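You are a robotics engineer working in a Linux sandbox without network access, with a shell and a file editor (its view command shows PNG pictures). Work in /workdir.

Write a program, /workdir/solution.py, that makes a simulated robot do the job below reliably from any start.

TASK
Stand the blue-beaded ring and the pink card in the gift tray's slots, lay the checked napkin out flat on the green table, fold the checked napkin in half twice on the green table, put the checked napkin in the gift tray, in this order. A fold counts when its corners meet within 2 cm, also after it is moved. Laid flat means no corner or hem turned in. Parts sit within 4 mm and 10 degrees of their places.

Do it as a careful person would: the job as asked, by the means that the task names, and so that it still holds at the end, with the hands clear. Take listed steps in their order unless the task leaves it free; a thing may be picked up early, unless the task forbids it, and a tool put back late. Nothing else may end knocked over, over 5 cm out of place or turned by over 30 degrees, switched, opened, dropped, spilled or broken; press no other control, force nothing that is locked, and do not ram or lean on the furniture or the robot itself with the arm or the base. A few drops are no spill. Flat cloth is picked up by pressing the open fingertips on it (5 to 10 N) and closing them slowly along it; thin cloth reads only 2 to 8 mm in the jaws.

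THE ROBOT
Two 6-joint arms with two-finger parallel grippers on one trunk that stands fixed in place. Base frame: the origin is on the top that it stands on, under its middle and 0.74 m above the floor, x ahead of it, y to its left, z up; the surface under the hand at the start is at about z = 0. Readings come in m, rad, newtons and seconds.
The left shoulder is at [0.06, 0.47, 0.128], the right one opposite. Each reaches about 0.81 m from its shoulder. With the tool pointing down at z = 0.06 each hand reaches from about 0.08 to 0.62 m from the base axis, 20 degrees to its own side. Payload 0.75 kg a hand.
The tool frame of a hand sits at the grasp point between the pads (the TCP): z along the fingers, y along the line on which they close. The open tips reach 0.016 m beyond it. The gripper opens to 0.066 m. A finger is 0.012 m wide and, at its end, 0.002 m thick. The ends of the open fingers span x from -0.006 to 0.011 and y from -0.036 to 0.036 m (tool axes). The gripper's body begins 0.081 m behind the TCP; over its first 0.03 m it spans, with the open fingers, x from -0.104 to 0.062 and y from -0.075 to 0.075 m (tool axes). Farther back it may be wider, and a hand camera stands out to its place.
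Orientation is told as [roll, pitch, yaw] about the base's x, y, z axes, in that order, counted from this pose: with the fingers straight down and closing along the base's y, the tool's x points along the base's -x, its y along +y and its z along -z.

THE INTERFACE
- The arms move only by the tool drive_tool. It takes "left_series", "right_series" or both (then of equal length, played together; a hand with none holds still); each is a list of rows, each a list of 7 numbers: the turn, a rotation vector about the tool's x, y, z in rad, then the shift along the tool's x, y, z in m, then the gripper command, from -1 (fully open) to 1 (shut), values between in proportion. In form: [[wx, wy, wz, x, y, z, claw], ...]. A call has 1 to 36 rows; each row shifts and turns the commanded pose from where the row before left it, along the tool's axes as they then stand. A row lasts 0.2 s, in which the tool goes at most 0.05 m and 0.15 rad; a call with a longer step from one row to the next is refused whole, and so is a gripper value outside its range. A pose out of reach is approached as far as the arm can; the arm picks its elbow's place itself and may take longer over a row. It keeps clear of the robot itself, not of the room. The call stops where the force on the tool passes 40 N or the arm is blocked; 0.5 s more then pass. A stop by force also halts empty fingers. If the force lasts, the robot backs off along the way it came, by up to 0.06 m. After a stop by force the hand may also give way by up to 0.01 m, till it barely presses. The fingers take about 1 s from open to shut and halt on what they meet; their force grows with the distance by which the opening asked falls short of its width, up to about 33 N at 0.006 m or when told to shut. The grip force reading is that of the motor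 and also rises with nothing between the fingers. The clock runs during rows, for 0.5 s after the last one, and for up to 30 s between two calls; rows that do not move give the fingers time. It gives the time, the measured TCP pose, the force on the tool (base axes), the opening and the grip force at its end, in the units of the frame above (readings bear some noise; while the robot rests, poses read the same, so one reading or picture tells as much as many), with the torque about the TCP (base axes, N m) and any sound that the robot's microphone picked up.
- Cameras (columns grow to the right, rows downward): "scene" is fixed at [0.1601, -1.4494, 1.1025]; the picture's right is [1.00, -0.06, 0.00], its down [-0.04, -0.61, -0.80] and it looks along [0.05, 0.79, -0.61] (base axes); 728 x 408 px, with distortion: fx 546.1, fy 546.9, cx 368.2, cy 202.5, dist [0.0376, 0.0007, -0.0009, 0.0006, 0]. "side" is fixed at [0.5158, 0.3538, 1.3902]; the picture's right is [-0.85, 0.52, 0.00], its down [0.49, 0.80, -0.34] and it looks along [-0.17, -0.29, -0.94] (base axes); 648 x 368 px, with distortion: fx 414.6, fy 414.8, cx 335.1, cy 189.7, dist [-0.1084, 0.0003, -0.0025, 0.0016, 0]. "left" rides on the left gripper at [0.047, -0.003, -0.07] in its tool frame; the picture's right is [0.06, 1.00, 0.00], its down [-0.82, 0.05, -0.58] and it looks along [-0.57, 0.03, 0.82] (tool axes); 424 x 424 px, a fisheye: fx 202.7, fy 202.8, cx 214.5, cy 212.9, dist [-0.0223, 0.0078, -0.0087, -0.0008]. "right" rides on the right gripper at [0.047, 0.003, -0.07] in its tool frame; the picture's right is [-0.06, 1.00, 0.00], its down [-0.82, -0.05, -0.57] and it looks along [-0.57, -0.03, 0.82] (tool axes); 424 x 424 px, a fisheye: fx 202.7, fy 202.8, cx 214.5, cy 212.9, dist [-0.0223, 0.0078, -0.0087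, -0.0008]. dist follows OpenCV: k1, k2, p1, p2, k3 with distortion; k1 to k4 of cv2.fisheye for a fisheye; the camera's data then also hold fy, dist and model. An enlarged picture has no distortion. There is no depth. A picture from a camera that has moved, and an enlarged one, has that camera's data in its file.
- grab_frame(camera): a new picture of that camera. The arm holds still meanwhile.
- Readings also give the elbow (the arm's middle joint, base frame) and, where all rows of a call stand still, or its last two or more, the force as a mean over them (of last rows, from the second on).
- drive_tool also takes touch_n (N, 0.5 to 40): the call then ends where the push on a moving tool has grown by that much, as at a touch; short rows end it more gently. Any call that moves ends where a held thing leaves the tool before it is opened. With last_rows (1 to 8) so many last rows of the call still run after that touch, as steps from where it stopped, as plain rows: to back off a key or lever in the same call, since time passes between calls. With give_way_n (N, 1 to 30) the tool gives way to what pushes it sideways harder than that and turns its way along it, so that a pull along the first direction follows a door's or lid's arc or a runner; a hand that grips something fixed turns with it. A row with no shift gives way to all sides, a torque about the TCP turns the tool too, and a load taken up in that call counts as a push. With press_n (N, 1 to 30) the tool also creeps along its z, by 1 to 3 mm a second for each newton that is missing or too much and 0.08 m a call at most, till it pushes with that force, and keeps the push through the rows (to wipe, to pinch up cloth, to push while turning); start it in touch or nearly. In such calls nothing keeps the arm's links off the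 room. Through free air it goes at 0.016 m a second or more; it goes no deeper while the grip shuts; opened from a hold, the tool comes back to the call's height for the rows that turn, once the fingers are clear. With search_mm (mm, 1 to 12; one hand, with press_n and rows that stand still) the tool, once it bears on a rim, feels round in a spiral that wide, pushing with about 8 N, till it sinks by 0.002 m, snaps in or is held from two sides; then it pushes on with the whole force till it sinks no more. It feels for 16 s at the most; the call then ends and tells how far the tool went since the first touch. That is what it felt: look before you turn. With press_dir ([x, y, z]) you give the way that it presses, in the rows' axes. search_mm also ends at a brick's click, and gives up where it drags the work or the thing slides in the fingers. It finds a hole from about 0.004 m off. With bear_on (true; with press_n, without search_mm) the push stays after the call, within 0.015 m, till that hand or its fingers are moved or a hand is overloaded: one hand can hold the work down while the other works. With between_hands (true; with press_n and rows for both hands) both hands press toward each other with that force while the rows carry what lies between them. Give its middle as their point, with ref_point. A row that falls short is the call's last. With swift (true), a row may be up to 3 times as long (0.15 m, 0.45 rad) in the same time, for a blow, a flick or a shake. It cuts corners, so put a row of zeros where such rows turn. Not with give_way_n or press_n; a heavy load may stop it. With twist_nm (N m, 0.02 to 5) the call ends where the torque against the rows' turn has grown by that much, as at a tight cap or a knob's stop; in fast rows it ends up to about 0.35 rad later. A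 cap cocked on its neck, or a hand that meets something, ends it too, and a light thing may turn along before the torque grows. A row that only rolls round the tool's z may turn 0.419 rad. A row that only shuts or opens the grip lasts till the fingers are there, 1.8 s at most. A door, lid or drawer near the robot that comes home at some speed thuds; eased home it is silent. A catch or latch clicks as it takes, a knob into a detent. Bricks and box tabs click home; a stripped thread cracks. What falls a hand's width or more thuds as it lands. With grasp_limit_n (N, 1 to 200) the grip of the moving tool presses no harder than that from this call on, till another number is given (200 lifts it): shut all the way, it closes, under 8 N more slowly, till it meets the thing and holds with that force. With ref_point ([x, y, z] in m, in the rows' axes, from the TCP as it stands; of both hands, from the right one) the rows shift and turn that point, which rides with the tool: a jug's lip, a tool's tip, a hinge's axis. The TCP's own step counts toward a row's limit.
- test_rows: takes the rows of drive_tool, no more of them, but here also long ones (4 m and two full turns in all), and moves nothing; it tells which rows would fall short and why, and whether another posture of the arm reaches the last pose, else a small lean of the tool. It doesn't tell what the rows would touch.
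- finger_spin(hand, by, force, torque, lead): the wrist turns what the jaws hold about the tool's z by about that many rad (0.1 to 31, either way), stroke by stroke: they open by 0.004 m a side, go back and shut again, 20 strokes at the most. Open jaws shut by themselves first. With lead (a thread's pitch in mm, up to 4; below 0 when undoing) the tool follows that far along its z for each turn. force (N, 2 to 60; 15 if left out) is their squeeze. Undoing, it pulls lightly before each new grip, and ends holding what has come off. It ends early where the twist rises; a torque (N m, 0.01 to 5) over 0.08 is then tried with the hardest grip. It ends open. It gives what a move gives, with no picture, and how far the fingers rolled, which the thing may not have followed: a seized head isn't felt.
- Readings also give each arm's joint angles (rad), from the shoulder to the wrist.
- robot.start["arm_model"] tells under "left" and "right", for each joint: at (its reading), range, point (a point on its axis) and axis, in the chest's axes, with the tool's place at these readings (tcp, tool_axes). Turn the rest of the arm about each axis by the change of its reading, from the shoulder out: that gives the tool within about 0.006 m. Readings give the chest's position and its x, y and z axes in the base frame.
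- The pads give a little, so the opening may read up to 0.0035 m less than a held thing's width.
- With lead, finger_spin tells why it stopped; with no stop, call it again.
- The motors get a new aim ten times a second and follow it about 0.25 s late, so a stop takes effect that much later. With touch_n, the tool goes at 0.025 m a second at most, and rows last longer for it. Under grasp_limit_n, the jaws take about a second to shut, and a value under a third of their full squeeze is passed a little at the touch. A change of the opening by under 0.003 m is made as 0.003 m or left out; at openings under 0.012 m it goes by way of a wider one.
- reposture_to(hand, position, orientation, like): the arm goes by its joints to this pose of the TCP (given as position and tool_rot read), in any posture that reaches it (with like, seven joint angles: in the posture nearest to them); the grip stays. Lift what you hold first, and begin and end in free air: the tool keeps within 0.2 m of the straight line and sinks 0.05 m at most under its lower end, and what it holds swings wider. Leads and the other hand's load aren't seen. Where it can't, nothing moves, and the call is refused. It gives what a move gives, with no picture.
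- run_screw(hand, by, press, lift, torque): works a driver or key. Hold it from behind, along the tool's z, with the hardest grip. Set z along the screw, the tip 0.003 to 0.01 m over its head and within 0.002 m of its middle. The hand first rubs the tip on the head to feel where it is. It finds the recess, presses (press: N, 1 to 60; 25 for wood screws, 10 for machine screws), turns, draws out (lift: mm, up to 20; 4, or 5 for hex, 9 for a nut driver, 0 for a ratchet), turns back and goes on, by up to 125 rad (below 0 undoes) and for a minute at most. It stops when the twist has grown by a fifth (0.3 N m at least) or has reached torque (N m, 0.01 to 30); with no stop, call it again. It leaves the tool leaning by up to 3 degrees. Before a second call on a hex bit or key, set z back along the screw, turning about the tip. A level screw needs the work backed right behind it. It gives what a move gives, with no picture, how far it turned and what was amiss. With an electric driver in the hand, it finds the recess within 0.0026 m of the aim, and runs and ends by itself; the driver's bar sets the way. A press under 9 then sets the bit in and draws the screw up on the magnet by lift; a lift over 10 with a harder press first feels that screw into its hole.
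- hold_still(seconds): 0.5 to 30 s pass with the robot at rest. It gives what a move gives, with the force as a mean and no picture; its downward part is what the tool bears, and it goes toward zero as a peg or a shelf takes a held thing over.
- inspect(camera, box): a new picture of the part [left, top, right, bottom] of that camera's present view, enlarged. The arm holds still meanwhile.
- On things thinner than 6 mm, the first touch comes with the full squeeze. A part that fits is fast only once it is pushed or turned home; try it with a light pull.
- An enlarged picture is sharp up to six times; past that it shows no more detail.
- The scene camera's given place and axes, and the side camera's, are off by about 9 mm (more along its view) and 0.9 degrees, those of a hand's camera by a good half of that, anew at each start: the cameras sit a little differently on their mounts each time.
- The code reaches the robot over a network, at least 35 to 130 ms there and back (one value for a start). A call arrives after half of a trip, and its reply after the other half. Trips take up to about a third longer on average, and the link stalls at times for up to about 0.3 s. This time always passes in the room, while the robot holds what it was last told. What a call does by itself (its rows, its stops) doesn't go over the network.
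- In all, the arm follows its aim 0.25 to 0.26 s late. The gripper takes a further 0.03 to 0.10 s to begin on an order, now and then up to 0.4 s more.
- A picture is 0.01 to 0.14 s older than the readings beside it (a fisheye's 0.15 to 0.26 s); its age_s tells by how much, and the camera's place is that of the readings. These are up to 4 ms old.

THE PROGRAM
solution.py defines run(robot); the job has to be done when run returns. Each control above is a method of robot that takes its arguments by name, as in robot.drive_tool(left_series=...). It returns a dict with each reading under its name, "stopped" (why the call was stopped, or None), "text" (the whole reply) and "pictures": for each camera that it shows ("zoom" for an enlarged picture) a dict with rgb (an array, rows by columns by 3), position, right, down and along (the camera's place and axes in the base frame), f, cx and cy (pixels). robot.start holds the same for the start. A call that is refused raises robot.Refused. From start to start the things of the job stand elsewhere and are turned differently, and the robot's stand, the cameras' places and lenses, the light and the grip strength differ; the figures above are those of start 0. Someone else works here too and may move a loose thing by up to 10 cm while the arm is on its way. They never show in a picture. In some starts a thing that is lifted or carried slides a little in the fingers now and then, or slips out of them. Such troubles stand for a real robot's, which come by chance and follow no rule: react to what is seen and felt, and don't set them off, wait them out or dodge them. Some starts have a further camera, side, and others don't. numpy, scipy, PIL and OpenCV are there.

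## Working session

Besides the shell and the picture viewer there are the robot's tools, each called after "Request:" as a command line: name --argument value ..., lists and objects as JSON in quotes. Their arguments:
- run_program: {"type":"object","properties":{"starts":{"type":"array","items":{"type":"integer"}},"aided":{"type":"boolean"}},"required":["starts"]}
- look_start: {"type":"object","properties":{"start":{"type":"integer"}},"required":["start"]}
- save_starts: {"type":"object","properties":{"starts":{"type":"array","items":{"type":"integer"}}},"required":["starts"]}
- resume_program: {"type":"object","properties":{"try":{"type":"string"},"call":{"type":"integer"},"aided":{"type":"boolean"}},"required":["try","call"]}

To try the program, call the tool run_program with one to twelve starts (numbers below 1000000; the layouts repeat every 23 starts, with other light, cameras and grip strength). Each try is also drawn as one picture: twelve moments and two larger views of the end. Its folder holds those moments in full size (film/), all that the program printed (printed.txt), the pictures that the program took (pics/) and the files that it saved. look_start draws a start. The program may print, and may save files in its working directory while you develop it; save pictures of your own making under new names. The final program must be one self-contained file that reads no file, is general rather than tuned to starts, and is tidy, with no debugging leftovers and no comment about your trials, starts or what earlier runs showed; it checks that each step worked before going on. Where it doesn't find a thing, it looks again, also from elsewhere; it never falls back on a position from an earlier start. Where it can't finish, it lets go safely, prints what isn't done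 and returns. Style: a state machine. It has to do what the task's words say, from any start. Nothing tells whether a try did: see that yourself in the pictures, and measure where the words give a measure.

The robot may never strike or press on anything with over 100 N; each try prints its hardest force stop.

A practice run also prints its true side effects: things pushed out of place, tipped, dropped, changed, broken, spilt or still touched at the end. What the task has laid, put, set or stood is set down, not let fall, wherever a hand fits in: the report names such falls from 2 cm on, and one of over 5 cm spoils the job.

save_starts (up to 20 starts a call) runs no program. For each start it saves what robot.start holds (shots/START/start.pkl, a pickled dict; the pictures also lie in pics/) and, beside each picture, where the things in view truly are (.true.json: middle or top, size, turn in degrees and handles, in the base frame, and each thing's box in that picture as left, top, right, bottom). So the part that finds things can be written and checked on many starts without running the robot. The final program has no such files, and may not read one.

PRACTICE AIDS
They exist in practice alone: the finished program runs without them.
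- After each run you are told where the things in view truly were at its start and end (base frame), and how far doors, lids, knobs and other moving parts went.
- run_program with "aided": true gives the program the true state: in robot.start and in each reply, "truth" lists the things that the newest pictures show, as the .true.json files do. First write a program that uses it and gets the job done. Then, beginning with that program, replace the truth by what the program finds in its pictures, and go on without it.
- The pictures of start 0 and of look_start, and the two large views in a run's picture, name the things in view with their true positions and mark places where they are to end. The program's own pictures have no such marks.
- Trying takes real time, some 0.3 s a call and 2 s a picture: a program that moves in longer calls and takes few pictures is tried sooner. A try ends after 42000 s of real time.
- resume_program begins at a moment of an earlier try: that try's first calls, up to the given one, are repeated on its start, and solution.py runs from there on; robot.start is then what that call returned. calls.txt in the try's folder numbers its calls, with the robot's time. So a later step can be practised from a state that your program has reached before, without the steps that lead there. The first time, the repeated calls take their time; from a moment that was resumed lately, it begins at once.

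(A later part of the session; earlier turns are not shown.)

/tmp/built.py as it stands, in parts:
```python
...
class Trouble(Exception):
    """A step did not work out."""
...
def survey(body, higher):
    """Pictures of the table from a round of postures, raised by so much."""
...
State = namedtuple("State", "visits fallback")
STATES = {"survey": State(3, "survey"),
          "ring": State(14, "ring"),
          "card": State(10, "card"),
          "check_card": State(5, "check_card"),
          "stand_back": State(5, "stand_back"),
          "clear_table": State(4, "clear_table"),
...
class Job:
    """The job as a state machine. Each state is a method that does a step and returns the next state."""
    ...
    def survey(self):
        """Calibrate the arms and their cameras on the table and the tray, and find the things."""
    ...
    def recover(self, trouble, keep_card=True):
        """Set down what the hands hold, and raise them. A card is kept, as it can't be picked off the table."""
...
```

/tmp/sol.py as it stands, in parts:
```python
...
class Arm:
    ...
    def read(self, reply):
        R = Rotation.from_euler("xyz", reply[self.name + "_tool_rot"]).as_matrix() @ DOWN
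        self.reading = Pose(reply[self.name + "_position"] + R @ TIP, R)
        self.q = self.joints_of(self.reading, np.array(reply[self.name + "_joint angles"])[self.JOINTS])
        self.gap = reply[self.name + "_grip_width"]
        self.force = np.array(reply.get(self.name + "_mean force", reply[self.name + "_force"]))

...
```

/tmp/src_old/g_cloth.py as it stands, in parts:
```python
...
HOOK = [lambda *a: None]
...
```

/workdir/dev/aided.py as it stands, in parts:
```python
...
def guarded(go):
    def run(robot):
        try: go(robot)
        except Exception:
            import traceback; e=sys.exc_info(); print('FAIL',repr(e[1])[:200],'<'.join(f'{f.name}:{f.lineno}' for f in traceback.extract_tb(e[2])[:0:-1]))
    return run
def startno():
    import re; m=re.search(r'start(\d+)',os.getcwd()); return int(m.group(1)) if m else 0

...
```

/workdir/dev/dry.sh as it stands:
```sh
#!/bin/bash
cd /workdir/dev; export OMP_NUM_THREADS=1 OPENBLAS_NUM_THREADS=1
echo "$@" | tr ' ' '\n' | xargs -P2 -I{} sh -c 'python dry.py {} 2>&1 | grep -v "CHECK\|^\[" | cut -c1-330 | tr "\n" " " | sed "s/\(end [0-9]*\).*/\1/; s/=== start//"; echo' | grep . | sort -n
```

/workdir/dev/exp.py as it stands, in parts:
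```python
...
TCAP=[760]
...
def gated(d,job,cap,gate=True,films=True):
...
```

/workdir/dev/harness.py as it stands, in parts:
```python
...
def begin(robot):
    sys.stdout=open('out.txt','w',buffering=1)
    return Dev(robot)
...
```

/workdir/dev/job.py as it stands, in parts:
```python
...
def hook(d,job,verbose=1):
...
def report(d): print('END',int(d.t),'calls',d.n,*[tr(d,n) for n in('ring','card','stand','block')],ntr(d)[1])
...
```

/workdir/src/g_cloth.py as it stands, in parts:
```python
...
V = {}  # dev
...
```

```bash
cd /workdir && python - <<'EOF'
import glob,re,os,collections,time
R=collections.defaultdict(list)
for d in sorted(glob.glob('runs/*_start*')):
    if not os.path.exists(d+'/out.txt'): continue
    ck=sorted(glob.glob(d+'/c[0-9]*.pkl')); txt=open(d+'/out.txt').read()
    st={int(n):(int(t),s) for n,t,s in re.findall(r'(\d+) t(\d+) == (\w+)',txt)}
    P=[(os.path.getmtime(c),)+st[int(os.path.basename(c)[1:-4])] for c in ck if int(os.path.basename(c)[1:-4]) in st]
    fl=[(b[0]-a[0],b[1]-a[1]) for a,b in zip(P,P[1:]) if a[2]=='flatten']
    if fl: R[d[5:8]].append((d[14:],P[0][0],P[-1][0],sum(x for x,_ in fl)/sum(y for _,y in fl),P[-1][1]))
for k,v in R.items():
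    t0=min(x[1] for x in v); print(k,len(v),time.strftime('%d %H:%M',time.gmtime(t0)),' '.join('%s:[%d-%d]%.1f'%(s,(a-t0)/60,(b-t0)/60,r) for s,a,b,r,t in v))
EOF
```

```text
031 2 28 16:53 18:[0-252]5.7 6:[0-254]6.7
032 11 28 22:29 23:[0-71]7.5 27:[0-62]8.0 32:[0-63]7.5 34:[0-74]8.3 36:[0-57]7.7 37:[0-67]8.5 39:[0-82]8.1 41:[0-94]7.1 43:[0-66]7.6 44:[0-64]7.6 45:[0-54]7.4
060 1 29 04:15 6:[0-9]7.4
062 7 29 04:59 46:[0-31]6.5 47:[0-17]6.2 48:[0-57]6.2 49:[0-54]6.7 51:[0-54]6.1 55:[0-42]6.3 57:[0-54]6.6
077 12 29 09:00 58:[0-48]4.8 59:[0-53]4.9 60:[0-49]5.8 61:[0-53]4.5 62:[0-45]5.3 63:[0-53]5.7 64:[0-39]4.3 65:[0-53]5.4 66:[0-43]5.2 67:[0-44]4.8 68:[0-47]5.4 69:[0-53]5.2
090 12 29 13:37 70:[1-133]9.8 71:[0-120]9.6 72:[1-120]9.9 73:[0-131]12.1 74:[0-126]10.3 75:[0-128]10.7 76:[0-123]10.4 77:[1-118]9.6 78:[0-137]10.6 79:[1-130]10.5 80:[0-143]11.3 81:[0-94]9.2
095 6 29 18:02 80:[0-19]4.5 83:[0-16]4.2 84:[0-16]3.7 94:[0-21]4.3 95:[0-16]4.2 98:[0-19]4.5
099 6 29 19:50 83:[0-18]4.3 84:[0-17]4.0 94:[0-19]4.6 95:[0-21]4.2 97:[0-16]3.8 98:[0-40]4.3
102 6 29 20:53 77:[0-23]6.4 78:[0-25]7.2 94:[0-25]6.8 95:[0-26]6.9 97:[0-26]7.1 98:[0-29]7.1
103 6 29 21:35 78:[0-21]5.1 79:[0-24]5.2 83:[0-33]5.3 94:[0-26]5.5 95:[0-26]5.3 98:[0-25]5.5
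108 6 30 00:10 85:[0-97]6.0 86:[0-61]6.8 87:[0-99]6.1 88:[0-112]6.4 89:[0-102]6.2 90:[0-96]6.3
```

```bash
cd /workdir && cat >> dev/exp.py <<'EOF'
def mixed(cloth_only,soft=5700,hard=7200):
    def go(robot):
        V['quick']=1; d=begin(robot); job=Job(d); d.body=job.body; hook(d,job); gated(d,job,110,gate=False,films=False); log1=HOOK[0]
        def log(tag,*a):
            if tag=='state' and time.time()-d.t0>soft: i_job.STATES.update({k:State(0,None) for k in('flatten','ring','card')})
            if tag=='state' and time.time()-d.t0>hard: i_job.STATES.update({k:State(0,None) for k in i_job.STATES if k not in('inspect_napkin','block_back')})
            log1(tag,*a)
        HOOK[0]=log; Job.finish,fin=(lambda s:None),Job.finish
        if startno() in cloth_only:
            job.survey(); del job.room.boxes['napkin']; job.run('inspect_napkin'); return report(d)
        job.run()
        if job.visits['inspect_napkin']==0:
            print('RIGID FAILED',job.done); job.recover(Trouble('x'),False); job.room.boxes.pop('napkin',None); job.run('inspect_napkin')
        fin(job); report(d)
    return guarded(go)
EOF
cat > solution.py <<'EOF'
import sys; sys.path[:0]=['/workdir/dev','/workdir/src']
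from exp import *
TCAP[0]=1500
run=mixed({100,101,107,117,118,120})
EOF
python -c "import solution" && python dev/build.py /tmp/built.py && bash dev/dry.sh 0 13 16 21 22 14; sed -n 60,90p dev/aided.py; rm -rf bak/src_109; cp -r src bak/src_109
```

```text
unused: []
3040 lines
 0 ri r13 ca l0 ca r4 ch st l0 cl l13 cl in bl l9 All done. {'stand': 0, 'block': 0} t 169 cpu 20 
 13 ri r9 ca l4 ca r4 ch st l4 cl in bl All done. {'stand': 0} t 140 cpu 16 
 14 ri l9 ri r4 ca l4 ca r4 ch st l4 cl in bl All done. {'stand': 0} t 157 cpu 10 
 16 ri l4 ri r4 ca ca l21 ca r4 ch st l13 cl in bl All done. {'stand': 27} t 170 cpu 38 
 21 ri l0 ri r4 ca ca l13 ca r4 ch st l9 cl in bl All done. {'stand': 27} t 168 cpu 33 
 22 ri l0 ri r4 ca l4 ca r4 ch st l0 cl l4 cl in bl l4 All done. {'stand': 0, 'block': 0} t 188 cpu 12 
def startno():
    import re; m=re.search(r'start(\d+)',os.getcwd()); return int(m.group(1)) if m else 0

def shots(d,b,tray):
    """close pictures of ring, card and slots"""
    L,R=b.arms; out=[]
    ring,card=(d.truth[k] for k in('blue-beaded ring','pink card'))
    navy=at_height(tray,0.035)+0.1225*heading(tray[2])+0.0575*heading(tray[2]+np.pi/2); pink=navy-0.115*heading(tray[2]+np.pi/2)
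    for t,turn,slot,ryaw in((ring,0,navy,0),(ring,np.pi/2,navy,1.5),(card,np.pi/2,pink,0),(card,0,pink,1.5)):
        p=at_height(t['centre'],0.125); yaw=np.radians(t['yaw'])+turn
        cl=b.ranked(L,[L.upright(p,yaw+h) for h in(0,np.pi)]); cr=b.ranked(R,[R.upright(slot+0.06*Z,ryaw)])
        if not cl: continue
        b.travel({L:cl[0].q,R:cr[0].q})
        for a,q,r in((L,np.array(t['centre']),0.07),(R,slot,0.065)):
            z=b.zoom(a,q,r); out.append((a.name,t['name'],z.data,z.q,z.width)); keep(d,'shot',z)
    b.robot=None; pickle.dump((b,out,d.truth,tray),open('shots.pkl','wb')); b.robot=d

def fitpic(p,frame=None,size=300):
    im=p.data['rgb'].copy(); e,m=refine.last
    for u,k in zip(e.pixels,m): cv2.circle(im,tuple(np.round(u).astype(int).tolist()),2,(0,255,0) if abs(k)<0.0007 else (255,0,0),-1)
    return im
def told(f,g=None):
    if g is not None: f=compose(inverse(g),f)
    return '%s %s'%((f.p*1e3).round(1),np.degrees(rotvec(f.R)).round(1))
```

Request:
run_program --starts '[108,113,82,91,92,106,100,101,107,117,118,120]' --aided true

```text
start 108: the program ran to its end; ended at 1336 s after 655 calls; force stops 0; side effects: none; picture: runs/109_start108/film.png
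truly, at the start (base frame, m): blue-beaded ring middle [0.129, 0.232, 0.038], turned -4.0 degrees; pink card middle [0.18, 0.417, 0.038], turned -123.0 degrees; checked napkin middle [0.391, 0.37, 0.023], its own corners [[0.298, 0.409, 0.031], [0.341, 0.32, 0.001], [0.354, 0.296, 0.045], [0.473, 0.469, 0.001]], 24% lying open; green table top [0.33, 0.005, 0.0], turned -90.0 degrees; gift tray top [0.305, -0.33, 0.005], turned -90.0 degrees; gift tray middle [0.33, -0.33, 0.016], turned -90.0 degrees; card stand middle [0.181, 0.416, 0.013], turned -123.0 degrees; ring block middle [0.21, 0.275, 0.015], turned -90.0 degrees; fretwork pane middle [0.142, -0.7, 0.053], turned 0.0 degrees; fretwork pane middle [0.142, -0.75, 0.053], turned 0.0 degrees; pink votive middle [0.28, -0.85, 0.03], turned -90.0 degrees; pane block middle [0.142, -0.775, 0.013], turned -90.0 degrees; fretwork pane middle [0.142, -0.8, 0.053], turned 0.0 degrees
truly, at the end (base frame, m): blue-beaded ring middle [0.454, -0.268, 0.051], turned -90.0 degrees; pink card middle [0.454, -0.389, 0.043], turned -90.0 degrees; checked napkin middle [0.359, 0.017, 0.002], its own corners [[0.535, -0.153, 0.001], [0.522, 0.187, 0.001], [0.193, 0.19, 0.001], [0.189, -0.145, 0.001]], 96% lying open; green table top [0.33, 0.005, 0.0], turned -90.0 degrees; gift tray top [0.307, -0.329, 0.005], turned -90.0 degrees; gift tray middle [0.332, -0.329, 0.016], turned -90.0 degrees; card stand middle [0.202, 0.398, 0.013], turned -137.0 degrees; ring block middle [0.21, 0.276, 0.015], turned -90.0 degrees; fretwork pane middle [0.142, -0.7, 0.053], turned 0.0 degrees; fretwork pane middle [0.142, -0.75, 0.053], turned 0.0 degrees

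start 113: the program ran to its end; ended at 1228 s after 586 calls; force stops 0; side effects: gift napkin is still touched; picture: runs/109_start113/film.png
truly, at the start (base frame, m): blue-beaded ring middle [0.129, 0.223, 0.038], turned -34.0 degrees; pink card middle [0.2, 0.405, 0.038], turned -114.0 degrees; checked napkin middle [0.4, 0.399, 0.025], its own corners [[0.289, 0.405, 0.011], [0.37, 0.327, 0.001], [0.392, 0.331, 0.035], [0.458, 0.508, 0.001]], 25% lying open; green table top [0.33, 0.005, 0.0], turned -90.0 degrees; gift tray top [0.305, -0.33, 0.005], turned -90.0 degrees; gift tray middle [0.33, -0.33, 0.016], turned -90.0 degrees; card stand middle [0.201, 0.405, 0.013], turned -114.0 degrees; ring block middle [0.21, 0.275, 0.015], turned -90.0 degrees; fretwork pane middle [0.142, -0.7, 0.053], turned 0.0 degrees; fretwork pane middle [0.142, -0.75, 0.053], turned 0.0 degrees; pink votive middle [0.28, -0.85, 0.03], turned -90.0 degrees; pane block middle [0.142, -0.775, 0.013], turned -90.0 degrees; fretwork pane middle [0.142, -0.8, 0.053], turned 0.0 degrees
truly, at the end (base frame, m): blue-beaded ring middle [0.455, -0.266, 0.051], turned -90.0 degrees; pink card middle [0.455, -0.387, 0.043], turned 90.0 degrees; checked napkin middle [0.322, -0.275, 0.074], its own corners [[0.36, -0.406, 0.239], [0.418, -0.307, 0.006], [0.369, -0.076, 0.002], [0.359, -0.204, 0.031]], 34% lying open; green table top [0.33, 0.005, 0.0], turned -90.0 degrees; gift tray top [0.307, -0.328, 0.005], turned -90.0 degrees; gift tray middle [0.332, -0.328, 0.016], turned -90.0 degrees; card stand middle [0.234, 0.404, 0.013], turned -100.0 degrees; ring block middle [0.208, 0.276, 0.015], turned -86.0 degrees; fretwork pane middle [0.142, -0.7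, 0.053], turned 0.0 degrees; fretwork pane middle [0.142, -0.75, 0.053], turned 0.0 degrees

start 82: the program ran to its end; ended at 1188 s after 595 calls; force stops 0; side effects: none; picture: runs/109_start82/film.png
truly, at the start (base frame, m): blue-beaded ring middle [0.105, 0.123, 0.038], turned 71.0 degrees; pink card middle [0.221, 0.31, 0.038], turned -123.0 degrees; checked napkin middle [0.398, 0.346, 0.023], its own corners [[0.303, 0.371, 0.016], [0.363, 0.281, 0.001], [0.351, 0.29, 0.002], [0.479, 0.46, 0.001]], 21% lying open; green table top [0.33, 0.005, 0.0], turned -90.0 degrees; gift tray top [0.305, -0.33, 0.005], turned -90.0 degrees; card stand middle [0.222, 0.31, 0.013], turned -123.0 degrees; gift tray middle [0.33, -0.33, 0.016], turned -90.0 degrees; ring block middle [0.087, 0.204, 0.015], turned -108.0 degrees
truly, at the end (base frame, m): blue-beaded ring middle [0.453, -0.269, 0.051], turned -90.0 degrees; pink card middle [0.452, -0.389, 0.043], turned -90.0 degrees; checked napkin middle [0.267, 0.06, 0.009], its own corners [[0.47, -0.012, 0.003], [0.333, 0.151, 0.015], [0.248, 0.109, 0.001], [0.181, -0.119, 0.001]], 57% lying open; green table top [0.33, 0.005, 0.0], turned -90.0 degrees; gift tray top [0.305, -0.329, 0.005], turned -90.0 degrees; gift tray middle [0.33, -0.329, 0.016], turned -90.0 degrees; card stand middle [0.221, 0.31, 0.013], turned -123.0 degrees; fretwork pane middle [0.142, -0.7, 0.053], turned 0.0 degrees; ring block middle [0.087, 0.204, 0.015], turned -108.0 degrees; fretwork pane middle [0.142, -0.75, 0.053], turned 0.0 degrees

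start 91: the program ran to its end; ended at 1174 s after 600 calls; force stops 0; side effects: none; picture: runs/109_start91/film.png
truly, at the start (base frame, m): blue-beaded ring middle [0.147, 0.152, 0.038], turned 71.0 degrees; pink card middle [0.26, 0.465, 0.038], turned -96.0 degrees; checked napkin middle [0.42, 0.358, 0.021], its own corners [[0.327, 0.362, 0.022], [0.375, 0.268, 0.001], [0.383, 0.305, 0.002], [0.493, 0.472, 0.001]], 22% lying open; green table top [0.33, 0.005, 0.0], turned -90.0 degrees; gift tray top [0.305, -0.33, 0.005], turned -90.0 degrees; card stand middle [0.261, 0.465, 0.013], turned -96.0 degrees; ring block middle [0.16, 0.25, 0.015], turned -57.0 degrees; gift tray middle [0.33, -0.33, 0.016], turned -90.0 degrees
truly, at the end (base frame, m): blue-beaded ring middle [0.453, -0.268, 0.051], turned 90.0 degrees; pink card middle [0.454, -0.389, 0.043], turned -90.0 degrees; checked napkin middle [0.462, 0.008, 0.008], its own corners [[0.501, -0.213, 0.001], [0.339, 0.064, 0.007], [0.488, 0.217, 0.011], [0.363, -0.038, 0.012]], 41% lying open; green table top [0.33, 0.005, 0.0], turned -90.0 degrees; gift tray top [0.306, -0.329, 0.005], turned -90.0 degrees; card stand middle [0.262, 0.465, 0.013], turned -96.0 degrees; gift tray middle [0.331, -0.329, 0.016], turned -90.0 degrees; ring block middle [0.162, 0.253, 0.015], turned -58.0 degrees; fretwork pane middle [0.142, -0.7, 0.053], turned 0.0 degrees; fretwork pane middle [0.142, -0.75, 0.053], turned 0.0 degrees

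start 92: the program ran to its end; ended at 1125 s after 559 calls; force stops 0; side effects: none; picture: runs/109_start92/film.png
truly, at the start (base frame, m): blue-beaded ring middle [0.344, 0.049, 0.038], turned 157.0 degrees; pink card middle [0.259, 0.402, 0.038], turned -91.0 degrees; checked napkin middle [0.381, 0.286, 0.021], its own corners [[0.273, 0.307, 0.006], [0.342, 0.221, 0.001], [0.334, 0.231, 0.017], [0.461, 0.41, 0.001]], 25% lying open; green table top [0.33, -0.045, 0.0], turned -90.0 degrees; gift tray top [0.305, -0.38, 0.005], turned -90.0 degrees; ring block middle [0.322, 0.143, 0.015], turned -116.0 degrees; card stand middle [0.26, 0.402, 0.013], turned -91.0 degrees; gift tray middle [0.33, -0.38, 0.016], turned -90.0 degrees
truly, at the end (base frame, m): blue-beaded ring middle [0.455, -0.319, 0.051], turned 90.0 degrees; pink card middle [0.455, -0.44, 0.043], turned -90.0 degrees; checked napkin middle [0.317, -0.386, 0.009], its own corners [[0.375, -0.292, 0.008], [0.385, -0.295, 0.008], [0.39, -0.294, 0.009], [0.382, -0.289, 0.009]], 26% lying open; green table top [0.33, -0.045, 0.0], turned -90.0 degrees; gift tray top [0.307, -0.38, 0.005], turned -90.0 degrees; gift tray middle [0.332, -0.38, 0.016], turned -90.0 degrees; card stand middle [0.263, 0.401, 0.013], turned -91.0 degrees; ring block middle [0.321, 0.145, 0.015], turned -116.0 degrees; fretwork pane middle [0.142, -0.75, 0.053], turned 0.0 degrees

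start 106: the program ran to its end; ended at 1264 s after 542 calls; force stops 0; side effects: none; picture: runs/109_start106/film.png
truly, at the start (base frame, m): blue-beaded ring middle [0.122, 0.279, 0.038], turned -109.0 degrees; pink card middle [0.303, 0.461, 0.038], turned -98.0 degrees; checked napkin middle [0.378, 0.292, 0.024], its own corners [[0.292, 0.347, 0.001], [0.303, 0.234, 0.001], [0.319, 0.251, 0.008], [0.514, 0.358, 0.006]], 21% lying open; green table top [0.33, 0.005, 0.0], turned -90.0 degrees; gift tray top [0.305, -0.33, 0.005], turned -90.0 degrees; card stand middle [0.305, 0.461, 0.013], turned -98.0 degrees; ring block middle [0.21, 0.275, 0.015], turned -90.0 degrees; gift tray middle [0.33, -0.33, 0.016], turned -90.0 degrees
truly, at the end (base frame, m): blue-beaded ring middle [0.005, 0.275, 0.018], turned -113.0 degrees; pink card middle [0.303, 0.461, 0.038], turned -98.0 degrees; checked napkin middle [0.335, 0.039, 0.006], its own corners [[0.51, -0.107, 0.001], [0.437, 0.079, 0.005], [0.193, 0.186, 0.001], [0.187, -0.105, 0.001]], 81% lying open; green table top [0.33, 0.005, 0.0], turned -90.0 degrees; gift tray top [0.305, -0.33, 0.005], turned -90.0 degrees; card stand middle [0.305, 0.461, 0.013], turned -98.0 degrees; gift tray middle [0.33, -0.33, 0.016], turned -90.0 degrees; ring block middle [0.21, 0.275, 0.015], turned -90.0 degrees; fretwork pane middle [0.142, -0.7, 0.053], turned 0.0 degrees; fretwork pane middle [0.142, -0.75, 0.053], turned 0.0 degrees

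start 100: the program ran to its end; ended at 1087 s after 498 calls; force stops 0; side effects: none; picture: runs/109_start100/film.png
truly, at the start (base frame, m): blue-beaded ring middle [0.132, 0.288, 0.038], turned -132.0 degrees; pink card middle [0.243, 0.39, 0.038], turned -93.0 degrees; checked napkin middle [0.349, 0.3, 0.021], its own corners [[0.257, 0.347, 0.001], [0.293, 0.229, 0.001], [0.301, 0.239, 0.002], [0.465, 0.389, 0.003]], 23% lying open; green table top [0.33, 0.005, 0.0], turned -90.0 degrees; gift tray top [0.305, -0.33, 0.005], turned -90.0 degrees; card stand middle [0.244, 0.39, 0.013], turned -93.0 degrees; ring block middle [0.21, 0.275, 0.015], turned -90.0 degrees; gift tray middle [0.33, -0.33, 0.016], turned -90.0 degrees
truly, at the end (base frame, m): blue-beaded ring middle [0.132, 0.288, 0.038], turned -132.0 degrees; pink card middle [0.243, 0.39, 0.038], turned -93.0 degrees; checked napkin middle [0.143, -0.116, 0.007], its own corners [[0.248, -0.168, 0.01], [0.241, -0.174, 0.011], [0.239, -0.167, 0.008], [0.217, -0.143, 0.002]], 26% lying open; green table top [0.33, 0.005, 0.0], turned -90.0 degrees; gift tray top [0.305, -0.33, 0.005], turned -90.0 degrees; gift tray middle [0.33, -0.33, 0.016], turned -90.0 degrees; ring block middle [0.21, 0.275, 0.015], turned -90.0 degrees

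start 101: the program ran to its end; ended at 630 s after 288 calls; force stops 0; side effects: none; picture: runs/109_start101/film.png
truly, at the start (base frame, m): blue-beaded ring middle [0.111, 0.293, 0.038], turned -3.0 degrees; pink card middle [0.261, 0.431, 0.038], turned -65.0 degrees; checked napkin middle [0.443, 0.343, 0.025], its own corners [[0.343, 0.37, 0.004], [0.403, 0.275, 0.001], [0.416, 0.253, 0.051], [0.519, 0.457, 0.002]], 23% lying open; green table top [0.33, 0.005, 0.0], turned -90.0 degrees; gift tray top [0.305, -0.33, 0.005], turned -90.0 degrees; card stand middle [0.262, 0.431, 0.013], turned -65.0 degrees; ring block middle [0.21, 0.275, 0.015], turned -90.0 degrees; gift tray middle [0.33, -0.33, 0.016], turned -90.0 degrees
truly, at the end (base frame, m): blue-beaded ring middle [0.111, 0.293, 0.038], turned -3.0 degrees; pink card middle [0.261, 0.431, 0.038], turned -65.0 degrees; checked napkin middle [0.301, -0.329, 0.008], its own corners [[0.379, -0.25, 0.021], [0.363, -0.243, 0.019], [0.388, -0.248, 0.009], [0.379, -0.246, 0.008]], 26% lying open; green table top [0.33, 0.005, 0.0], turned -90.0 degrees; gift tray top [0.305, -0.33, 0.005], turned -90.0 degrees; gift tray middle [0.33, -0.33, 0.016], turned -90.0 degrees; fretwork pane middle [0.142, -0.7, 0.053], turned 0.0 degrees; fretwork pane middle [0.142, -0.75, 0.053], turned 0.0 degrees; ring block middle [0.21, 0.275, 0.015], turned -90.0 degrees; fretwork pane middle [0.142, -0.8, 0.053], turned 0.0 degrees; pane block middle [0.142, -0.775, 0.013], turned -90.0 degrees

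start 107: the program ran to its end; ended at 1051 s after 491 calls; force stops 0; side effects: none; picture: runs/109_start107/film.png
truly, at the start (base frame, m): blue-beaded ring middle [0.087, 0.217, 0.038], turned 177.0 degrees; pink card middle [0.257, 0.444, 0.038], turned -51.0 degrees; checked napkin middle [0.426, 0.272, 0.022], its own corners [[0.341, 0.341, 0.001], [0.369, 0.213, 0.001], [0.39, 0.226, 0.025], [0.544, 0.361, 0.001]], 21% lying open; green table top [0.33, 0.005, 0.0], turned -90.0 degrees; gift tray top [0.305, -0.33, 0.005], turned -90.0 degrees; gift tray middle [0.33, -0.33, 0.016], turned -90.0 degrees; card stand middle [0.258, 0.445, 0.013], turned -51.0 degrees; ring block middle [0.122, 0.29, 0.015], turned -74.0 degrees; pink votive middle [0.28, -0.85, 0.03], turned -90.0 degrees; pane block middle [0.142, -0.775, 0.013], turned -90.0 degrees
truly, at the end (base frame, m): blue-beaded ring middle [0.087, 0.217, 0.038], turned 177.0 degrees; pink card middle [0.257, 0.444, 0.038], turned -51.0 degrees; checked napkin middle [0.398, 0.058, 0.009], its own corners [[0.544, -0.106, 0.001], [0.217, -0.045, 0.012], [0.276, 0.113, 0.001], [0.515, 0.174, 0.001]], 67% lying open; green table top [0.33, 0.005, 0.0], turned -90.0 degrees; gift tray top [0.305, -0.33, 0.005], turned -90.0 degrees; gift tray middle [0.33, -0.33, 0.016], turned -90.0 degrees; ring block middle [0.122, 0.29, 0.015], turned -74.0 degrees; card stand middle [0.258, 0.445, 0.013], turned -51.0 degrees

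start 117: the program ran to its end; ended at 416 s after 209 calls; force stops 0; side effects: none; picture: runs/109_start117/film.png
truly, at the start (base frame, m): blue-beaded ring middle [0.136, 0.321, 0.038], turned 77.0 degrees; pink card middle [0.299, 0.45, 0.038], turned -67.0 degrees; checked napkin middle [0.389, 0.274, 0.025], its own corners [[0.283, 0.302, 0.005], [0.357, 0.209, 0.001], [0.349, 0.209, 0.018], [0.477, 0.369, 0.001]], 22% lying open; green table top [0.33, 0.005, 0.0], turned -90.0 degrees; gift tray top [0.305, -0.33, 0.005], turned -90.0 degrees; gift tray middle [0.33, -0.33, 0.016], turned -90.0 degrees; card stand middle [0.3, 0.45, 0.013], turned -67.0 degrees; ring block middle [0.21, 0.275, 0.015], turned -90.0 degrees; fretwork pane middle [0.142, -0.7, 0.053], turned 0.0 degrees; fretwork pane middle [0.142, -0.75, 0.053], turned 0.0 degrees; pink votive middle [0.28, -0.85, 0.03], turned -90.0 degrees; pane block middle [0.142, -0.775, 0.013], turned -90.0 degrees; fretwork pane middle [0.142, -0.8, 0.053], turned 0.0 degrees
truly, at the end (base frame, m): blue-beaded ring middle [0.136, 0.321, 0.038], turned 77.0 degrees; pink card middle [0.299, 0.45, 0.038], turned -67.0 degrees; checked napkin middle [0.316, -0.324, 0.008], its own corners [[0.382, -0.237, 0.014], [0.384, -0.233, 0.016], [0.385, -0.233, 0.006], [0.382, -0.231, 0.006]], 26% lying open; green table top [0.33, 0.005, 0.0], turned -90.0 degrees; gift tray top [0.305, -0.33, 0.005], turned -90.0 degrees; gift tray middle [0.33, -0.33, 0.016], turned -90.0 degrees; fretwork pane middle [0.142, -0.7, 0.053], turned 0.0 degrees; fretwork pane middle [0.142, -0.75, 0.053], turned 0.0 degrees; ring block middle [0.21, 0.275, 0.015], turned -90.0 degrees;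 fretwork pane middle [0.142, -0.8, 0.053], turned 0.0 degrees; pane block middle [0.142, -0.775, 0.013], turned -90.0 degrees

start 118: the program ran to its end; ended at 438 s after 218 calls; force stops 0; side effects: none; picture: runs/109_start118/film.png
truly, at the start (base frame, m): blue-beaded ring middle [0.13, 0.253, 0.038], turned 119.0 degrees; pink card middle [0.211, 0.435, 0.038], turned -80.0 degrees; checked napkin middle [0.406, 0.308, 0.025], its own corners [[0.299, 0.316, 0.018], [0.372, 0.226, 0.001], [0.402, 0.239, 0.015], [0.446, 0.439, 0.005]], 20% lying open; green table top [0.33, 0.005, 0.0], turned -90.0 degrees; gift tray top [0.305, -0.33, 0.005], turned -90.0 degrees; card stand middle [0.212, 0.435, 0.013], turned -80.0 degrees; ring block middle [0.21, 0.275, 0.015], turned -90.0 degrees; gift tray middle [0.33, -0.33, 0.016], turned -90.0 degrees
truly, at the end (base frame, m): blue-beaded ring middle [0.13, 0.253, 0.038], turned 119.0 degrees; pink card middle [0.211, 0.435, 0.038], turned -80.0 degrees; checked napkin middle [0.303, -0.335, 0.007], its own corners [[0.372, -0.256, 0.024], [0.382, -0.248, 0.007], [0.38, -0.246, 0.007], [0.373, -0.248, 0.006]], 26% lying open; green table top [0.33, 0.005, 0.0], turned -90.0 degrees; gift tray top [0.305, -0.33, 0.005], turned -90.0 degrees; gift tray middle [0.33, -0.33, 0.016], turned -90.0 degrees; fretwork pane middle [0.142, -0.7, 0.053], turned 0.0 degrees; fretwork pane middle [0.142, -0.75, 0.053], turned 0.0 degrees; ring block middle [0.21, 0.275, 0.015], turned -90.0 degrees; fretwork pane middle [0.142, -0.8, 0.053], turned 0.0 degrees; pane block middle [0.142, -0.775, 0.013], turned -90.0 degrees

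start 120: the program ran to its end; ended at 1125 s after 474 calls; force stops 0; side effects: none; picture: runs/109_start120/film.png
truly, at the start (base frame, m): blue-beaded ring middle [0.07, 0.119, 0.038], turned 49.0 degrees; pink card middle [0.17, 0.267, 0.038], turned -89.0 degrees; checked napkin middle [0.372, 0.411, 0.024], its own corners [[0.279, 0.392, 0.015], [0.359, 0.33, 0.001], [0.353, 0.35, 0.013], [0.389, 0.557, 0.005]], 21% lying open; green table top [0.33, 0.005, 0.0], turned -90.0 degrees; gift tray top [0.305, -0.33, 0.005], turned -90.0 degrees; card stand middle [0.171, 0.267, 0.013], turned -89.0 degrees; ring block middle [0.047, 0.214, 0.015], turned -52.0 degrees; gift tray middle [0.33, -0.33, 0.016], turned -90.0 degrees
truly, at the end (base frame, m): blue-beaded ring middle [0.07, 0.119, 0.038], turned 49.0 degrees; pink card middle [0.17, 0.267, 0.038], turned -89.0 degrees; checked napkin middle [0.352, 0.029, 0.002], its own corners [[0.189, 0.198, 0.004], [0.179, -0.133, 0.001], [0.521, -0.144, 0.001], [0.519, 0.19, 0.01]], 97% lying open; green table top [0.33, 0.005, 0.0], turned -90.0 degrees; gift tray top [0.305, -0.33, 0.005], turned -90.0 degrees; card stand middle [0.171, 0.267, 0.013], turned -89.0 degrees; gift tray middle [0.33, -0.33, 0.016], turned -90.0 degrees; ring block middle [0.047, 0.214, 0.015], turned -52.0 degrees
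```

```bash
cd /workdir; for s in runs/109_start*; do echo $s; grep -E "==|END|Not done|All done|FAIL" $s/out.txt | awk '{printf "%s ", $0} END {print ""}' | sed -E 's/\[real [0-9]+\] //g; s/[0-9]+ t([0-9]+) == /\1:/g; s/[0-9]+:inspect_napkin //g; s/flatten/F/g; s/_napkin//g' | cut -c1-900; done
```

```text
runs/109_start100
55:F 89:F 134:F 173:F 212:F 250:F 286:first_fold 319:F 356:F 397:F 436:F 485:F 522:F 569:F 601:F 640:F 696:F 739:F 779:F 820:F 860:F 902:F 940:F 982:first_fold 1015:place 1034:to_edge 1053:second_fold END 1086 calls 498 ring [132 288  38] y-132 t0 card [243 390  38] y-93 t2 stand [244 390  13] y-93 t0 block [210 275  15] y-90 t0 open 0.26 top 34 worst 41 [ 241 -174   11] [ 248 -168   10] [ 239 -167    8] [ 217 -143    2] 
runs/109_start101
53:F 94:F 140:F 177:F 215:F 252:F 294:F 337:F 391:F 427:first_fold 458:place 478:to_edge 496:second_fold 530:smooth 553:smooth 557:place 579:stow 630:block_back END 630 calls 288 ring [111 293  38] y-3 t0 card [261 431  38] y-65 t2 stand [262 431  13] y-65 t0 block [210 275  15] y-90 t0 open 0.26 top 29 worst 27 [ 379 -250   21] [ 363 -243   19] [ 388 -248    9] [ 379 -246    8] 
runs/109_start106
0:survey 51:ring 64:ring 84:ring 105:ring 130:ring 152:ring 173:ring 196:ring 218:ring 241:ring 262:ring 283:ring 303:ring 324:ring RIGID FAILED 0 360:F 398:F 442:F 478:F 521:F 560:F 597:F 637:F 674:F 713:first_fold 745:place 766:to_edge 785:second_fold 818:smooth 842:smooth 864:smooth 888:F 926:F 965:F 1010:F 1054:F 1091:F 1135:F 1177:F 1222:F Not done: lay the napkin out flat; fold the napkin twice; put the napkin in the tray. END 1263 calls 542 ring [  5 275  18] y-113 t67 card [303 461  38] y-98 t2 stand [305 461  13] y-98 t0 block [210 275  15] y-90 t0 open 0.81 top 36 
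runs/109_start107
64:F 100:F 145:F 180:F 218:F 256:F 292:F 329:F 367:F 404:F 442:F 480:first_fold 512:F 557:F 601:F 642:F 683:F 721:F 759:F 797:F 835:F 873:first_fold 905:F 942:F 968:F 1009:F END 1051 calls 491 ring [ 87 217  38] y177 t0 card [257 444  38] y-51 t2 stand [258 445  13] y-51 t0 block [122 290  15] y-74 t0 open 0.67 top 50 
runs/109_start108
0:survey 33:ring 70:ring 102:card 128:card 154:card 185:card 227:check_card 230:stand_back 266:clear_table 297:clear_table 310:F 332:F 369:F 405:F 443:F 464:F 507:F 549:F 587:F 627:F 665:F 708:F 745:F 788:first_fold 819:place 839:to_edge 858:second_fold 890:smooth 913:smooth 935:smooth 956:F 976:F 1011:F 1054:F 1095:F 1134:F 1177:F 1219:F 1258:F Not done: lay the napkin out flat; fold the napkin twice; put the napkin in the tray. END 1336 calls 655 ring [ 454 -268   51] y-90 t0 card [ 454 -389   43] y-90 t0 stand [202 398  13] y-137 t0 block [210 276  15] y-90 t0 open 0.96 top 12 
runs/109_start113
0:survey 34:ring 72:ring 104:card 133:card 159:card 190:card 232:check_card 236:stand_back 270:clear_table 284:F 324:F 380:F 419:F 454:F 489:F 528:F 567:F 608:F 648:F 688:F 727:F 768:F 806:F 844:F 884:F 926:F 965:F 1006:F 1048:F 1112:F 1144:F 1183:F Not done: lay the napkin out flat; fold the napkin twice; put the napkin in the tray. END 1227 calls 586 ring [ 455 -266   51] y-90 t0 card [ 455 -387   43] y90 t0 stand [234 404  13] y-100 t0 block [208 276  15] y-86 t0 open 0.34 top 246 
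runs/109_start117
52:F 90:F 135:F 172:F 210:F 246:first_fold 277:place 295:to_edge 313:second_fold 345:place 366:stow 416:block_back END 415 calls 209 ring [136 321  38] y77 t0 card [299 450  38] y-67 t2 stand [300 450  13] y-67 t0 block [210 275  15] y-90 t0 open 0.26 top 22 worst 10 [ 384 -233   16] [ 382 -237   14] [ 385 -233    6] [ 382 -231    6] 
runs/109_start118
52:F 91:F 135:F 173:F 208:F 245:first_fold 276:place 296:to_edge 314:second_fold 345:smooth 365:place 387:stow 438:block_back END 437 calls 218 ring [130 253  38] y119 t0 card [211 435  38] y-80 t2 stand [212 435  13] y-80 t0 block [210 275  15] y-90 t0 open 0.26 top 24 worst 21 [ 372 -256   24] [ 382 -248    7] [ 380 -246    7] [ 373 -248    6] 
runs/109_start120
68:F 93:F 133:F 185:F 228:F 273:F 315:F 374:F 431:F 470:F 532:F 599:F 640:first_fold 674:F 713:F 770:F 816:F 857:F 898:F 961:F 1000:F 1042:F 1084:F END 1124 calls 474 ring [ 70 119  38] y49 t0 card [170 267  38] y-89 t2 stand [171 267  13] y-89 t0 block [ 47 214  15] y-52 t0 open 0.97 top 13 
runs/109_start82
0:survey 33:ring 87:card 111:card 151:check_card 154:stand_back 182:clear_table 196:F 236:F 274:F 310:F 357:F 397:F 434:F 474:F 514:first_fold 547:place 567:to_edge 587:second_fold 624:place 647:smooth 670:place 688:stow 738:smooth 762:F 802:F 844:F 885:F 926:F 971:F 1010:F 1046:first_fold 1080:F 1105:F 1143:F Not done: lay the napkin out flat; fold the napkin twice; put the napkin in the tray. END 1188 calls 595 ring [ 453 -269   51] y-90 t0 card [ 452 -389   43] y-90 t0 stand [221 310  13] y-123 t0 block [ 87 204  15] y-108 t0 open 0.57 top 53 
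runs/109_start91
0:survey 33:ring 68:ring 100:card 124:card 164:check_card 168:stand_back 192:clear_table 220:clear_table 233:F 272:F 316:F 354:F 392:F 431:F 485:F 523:F 564:F 604:first_fold 636:F 674:F 718:F 754:F 792:F 829:F 862:F 894:F 934:F 973:F 1002:F 1023:F 1059:F 1093:F Not done: lay the napkin out flat; fold the napkin twice; put the napkin in the tray. END 1174 calls 600 ring [ 453 -268   51] y90 t0 card [ 454 -389   43] y-90 t0 stand [262 465  13] y-96 t0 block [162 253  15] y-58 t0 open 0.41 top 35 
runs/109_start92
0:survey 33:ring 83:card 102:card 140:card 182:check_card 185:stand_back 220:clear_table 258:clear_table 269:F 305:F 344:F 383:first_fold 413:F 449:F 492:F 532:F 574:F 616:F 654:F 691:F 723:F 758:F 800:F 836:F 873:F 911:first_fold 942:place 962:to_edge 981:second_fold 1014:place 1034:stow 1087:block_back All done. END 1125 calls 559 ring [ 455 -319   51] y90 t0 card [ 455 -440   43] y-90 t0 stand [263 401  13] y-91 t0 block [321 145  15] y-116 t0 open 0.26 top 28 worst 15 [ 382 -289    9] [ 390 -294    9] [ 385 -295    8] [ 375 -292    8] 
```

```bash
cd /workdir && for s in runs/109_start*; do sed -E 's/\[real [0-9]+\] //g' $s/out.txt | awk -v s=${s##*start} '/== first_fold/{p=1; print "--",s,$0; next} p&&/==/{if(++k==2){print "   ->",$4; p=0;k=0}; next} p&&/stripe|pinch|NAP|:/{print}' | sed -E 's/area 0\.[0-9]+//; s/ +/ /g' | cut -c1-230; done
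```

```text
-- 100 131 t286 == first_fold
 stripe left [-5.7 -0.1] 
 stripe right [0.4 0. ] 
 141 pinch [[-0.4, 0.3, -1.5], [0.2, -0.7, -1.6]] [0.0018, 0.0021] [0.0021, 0.0024]
 150 NAP dev 3 sides [331 172 344 170] folds (None, None) | open 0.48 top 22 pairs 30 30 [ 330 -183 1] [ 352 -163 1] [353 161 3] [323 166 2] cuts [18 13 18 4]
 -> flatten
-- 100 445 t982 == first_fold
 stripe left [-0.5 -0. ] 
 stripe right [3.6 0.2] 
 455 pinch [[0.2, -0.1, -1.7], [1.1, -0.9, -1.7]] [0.0018, 0.0018] [0.0021, 0.0021]
 464 NAP dev 8 sides [335 172 349 169] folds (1, None) | open 0.50 top 20 pairs 9 41 [ 353 -154 11] [ 389 -172 1] [369 177 12] [372 168 12] cuts [12 1 6 13]
 -> place_napkin
-- 101 183 t427 == first_fold
 stripe left [-1.9 -0. ] 
 stripe right [-0.8 0. ] 
 193 pinch [[-0.4, 0.5, -1.8], [2.0, 1.5, -0.5]] [0.0018, 0.0018] [0.0018, 0.0018]
 202 NAP dev 5 sides [171 350 172 334] folds (1, None) | open 0.50 top 24 pairs 16 34 [ 362 -181 1] [ 329 -187 1] [368 157 4] [354 164 3] cuts [5 7 9 3]
 -> place_napkin
-- 106 294 t713 == first_fold
 stripe left [0. 0.] 
 stripe right [-1.6 0.1] 
 304 pinch [[1.7, -0.3, -1.6], [-0.3, -2.1, -1.1]] [0.002, 0.002] [0.0022, 0.0018]
 313 NAP dev 8 sides [163 360 174 351] folds (1, 1) | open 0.51 top 17 pairs 12 13 [ 351 -173 5] [ 345 -183 4] [354 162 3] [362 172 1] cuts [8 9 7 7]
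 -> place_napkin
-- 107 228 t480 == first_fold
 stripe left [ 1.4 -0. ] 
 stripe right [-0.4 -0. ] 
 238 pinch [[-0.3, 0.3, -1.3], [0.3, -1.4, -1.8]] [0.0019, 0.0016] [0.0016, 0.0022]
 247 NAP dev 5 sides [177 357 157 339] folds (None, 1) | open 0.49 top 22 pairs 11 13 [ 355 -163 8] [ 348 -174 7] [350 171 6] [349 181 1] cuts [18 16 10 5]
 -> flatten
-- 107 413 t873 == first_fold
 stripe left [-5.9 -0.2] 
 stripe right [-1. -0.] 
 423 pinch [[-0.4, 1.1, -1.0], [-0.1, -1.2, -2.6]] [0.0019, 0.002] [0.0019, 0.0018]
 432 NAP dev 4 sides [336 164 360 178] folds (None, None) | open 0.51 top 23 pairs 19 30 [ 349 -186 1] [ 345 -156 1] [360 173 4] [366 155 1] cuts [ 8 10 17 14]
 -> flatten
-- 108 399 t788 == first_fold
 stripe left [ 2.3 -0.1] 
 stripe right [-0.3 0. ] 
 408 pinch [[-0.2, -0.7, 0.7], [-0.4, 0.9, 0.8]] [0.0019, 0.007] [0.0022, 0.0026]
 417 NAP dev 5 sides [175 347 167 345] folds (1, 1) | open 0.50 top 21 pairs 6 13 [ 372 -170 4] [ 360 -168 1] [378 172 5] [374 172 1] cuts [12 4 7 7]
 -> place_napkin
-- 117 120 t246 == first_fold
 stripe left [ 1. -0.] 
 stripe right [-4.2 0. ] 
 130 pinch [[-1.6, 1.2, -2.0], [0.3, 0.2, -0.9]] [0.0018, 0.002] [0.0018, 0.0018]
 139 NAP dev 5 sides [343 173 346 174] folds (1, 1) | open 0.51 top 15 pairs 3 6 [ 381 -170 1] [ 383 -172 1] [387 171 2] [381 172 1] cuts [3 4 9 7]
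 -> place_napkin
-- 118 116 t245 == first_fold
 stripe left [3.1 0. ] 
 stripe right [-1.9 -0. ] 
 126 pinch [[-1.0, 0.1, -2.1], [-0.7, -0.4, -2.1]] [0.002, 0.002] [0.002, 0.002]
 135 NAP dev 3 sides [342 174 346 177] folds (1, 1) | open 0.50 top 16 pairs 15 16 [ 368 -166 1] [ 384 -166 1] [366 179 2] [352 175 1] cuts [3 1 5 4]
 -> place_napkin
-- 120 256 t640 == first_fold
 stripe left [ 0.6 -0. ] 
 stripe right [-0.8 0. ] 
 266 pinch [[0.0, 0.1, -2.0], [0.0, -0.3, -2.4]] [0.0018, 0.0018] [0.0018, 0.0018]
 275 NAP dev 3 sides [167 360 174 342] folds (None, 1) | open 0.52 top 17 pairs 14 17 [ 361 -186 1] [ 373 -174 1] [387 174 1] [389 160 1] cuts [ 2 15 6 5]
 -> flatten
-- 82 268 t514 == first_fold
 stripe left [ 6.3 -0.2] 
 stripe right [-7.9 7.1] 
 278 pinch [[-1.6, -0.9, -1.8], [0.8, -0.8, -2.2]] [0.0019, 0.0019] [0.0019, 0.0019]
 287 NAP dev 2 sides [350 171 342 174] folds (1, 1) | open 0.50 top 16 pairs 9 11 [ 388 -169 8] [ 384 -166 1] [388 166 1] [377 169 1] cuts [3 2 5 7]
 -> place_napkin
-- 82 528 t1046 == first_fold
 stripe left [4.1 0. ] 
 stripe right [4. 0.4] 
 538 pinch [[-1.0, -0.8, -1.9], [0.3, -0.0, -2.5]] [0.0019, 0.0019] [0.0019, 0.0015]
 547 NAP dev 4 sides [171 359 172 339] folds (None, None) | open 0.50 top 17 pairs 20 29 [ 362 -173 1] [ 375 -158 1] [382 163 17] [364 186 14] cuts [ 4 12 20 5]
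 -> flatten
-- 91 322 t604 == first_fold
 stripe left [-1.3 -0. ] 
 stripe right [-1.3 -0. ] 
 332 pinch [[-0.6, 0.6, -1.5], [0.1, -1.0, -1.9]] [0.002, 0.002] [0.002, 0.0017]
 341 NAP dev 8 sides [163 361 178 337] folds (None, None) | open 0.50 top 17 pairs 19 22 [ 377 -171 2] [ 365 -186 1] [388 159 8] [376 176 1] cuts [ 7 15 13 6]
 -> flatten
-- 92 211 t383 == first_fold
 stripe left [1.2 0. ] 
 stripe right [1. 0.] 
 220 pinch [[-0.2, -0.0, -0.3], [0.0, 1.9, 0.8]] [0.0019, 0.0019] [0.0024, 0.0024]
 229 NAP dev 4 sides [165 366 173 342] folds (None, None) | open 0.50 top 17 pairs 20 22 [ 339 -192 7] [ 348 -175 1] [388 148 1] [383 169 1] cuts [ 8 14 10 5]
 -> flatten
-- 92 449 t911 == first_fold
 stripe left [-1. -0.] 
 stripe right [-2. -0.] 
 458 pinch [[-0.5, -0.8, -0.2], [0.5, 0.0, 0.8]] [0.0019, 0.0019] [0.002, 0.0022]
 467 NAP dev 4 sides [345 171 358 173] folds (1, 1) | open 0.50 top 15 pairs 17 17 [ 351 -161 10] [ 364 -168 1] [357 175 12] [346 185 4] cuts [ 4 3 5 13]
 -> place_napkin
```

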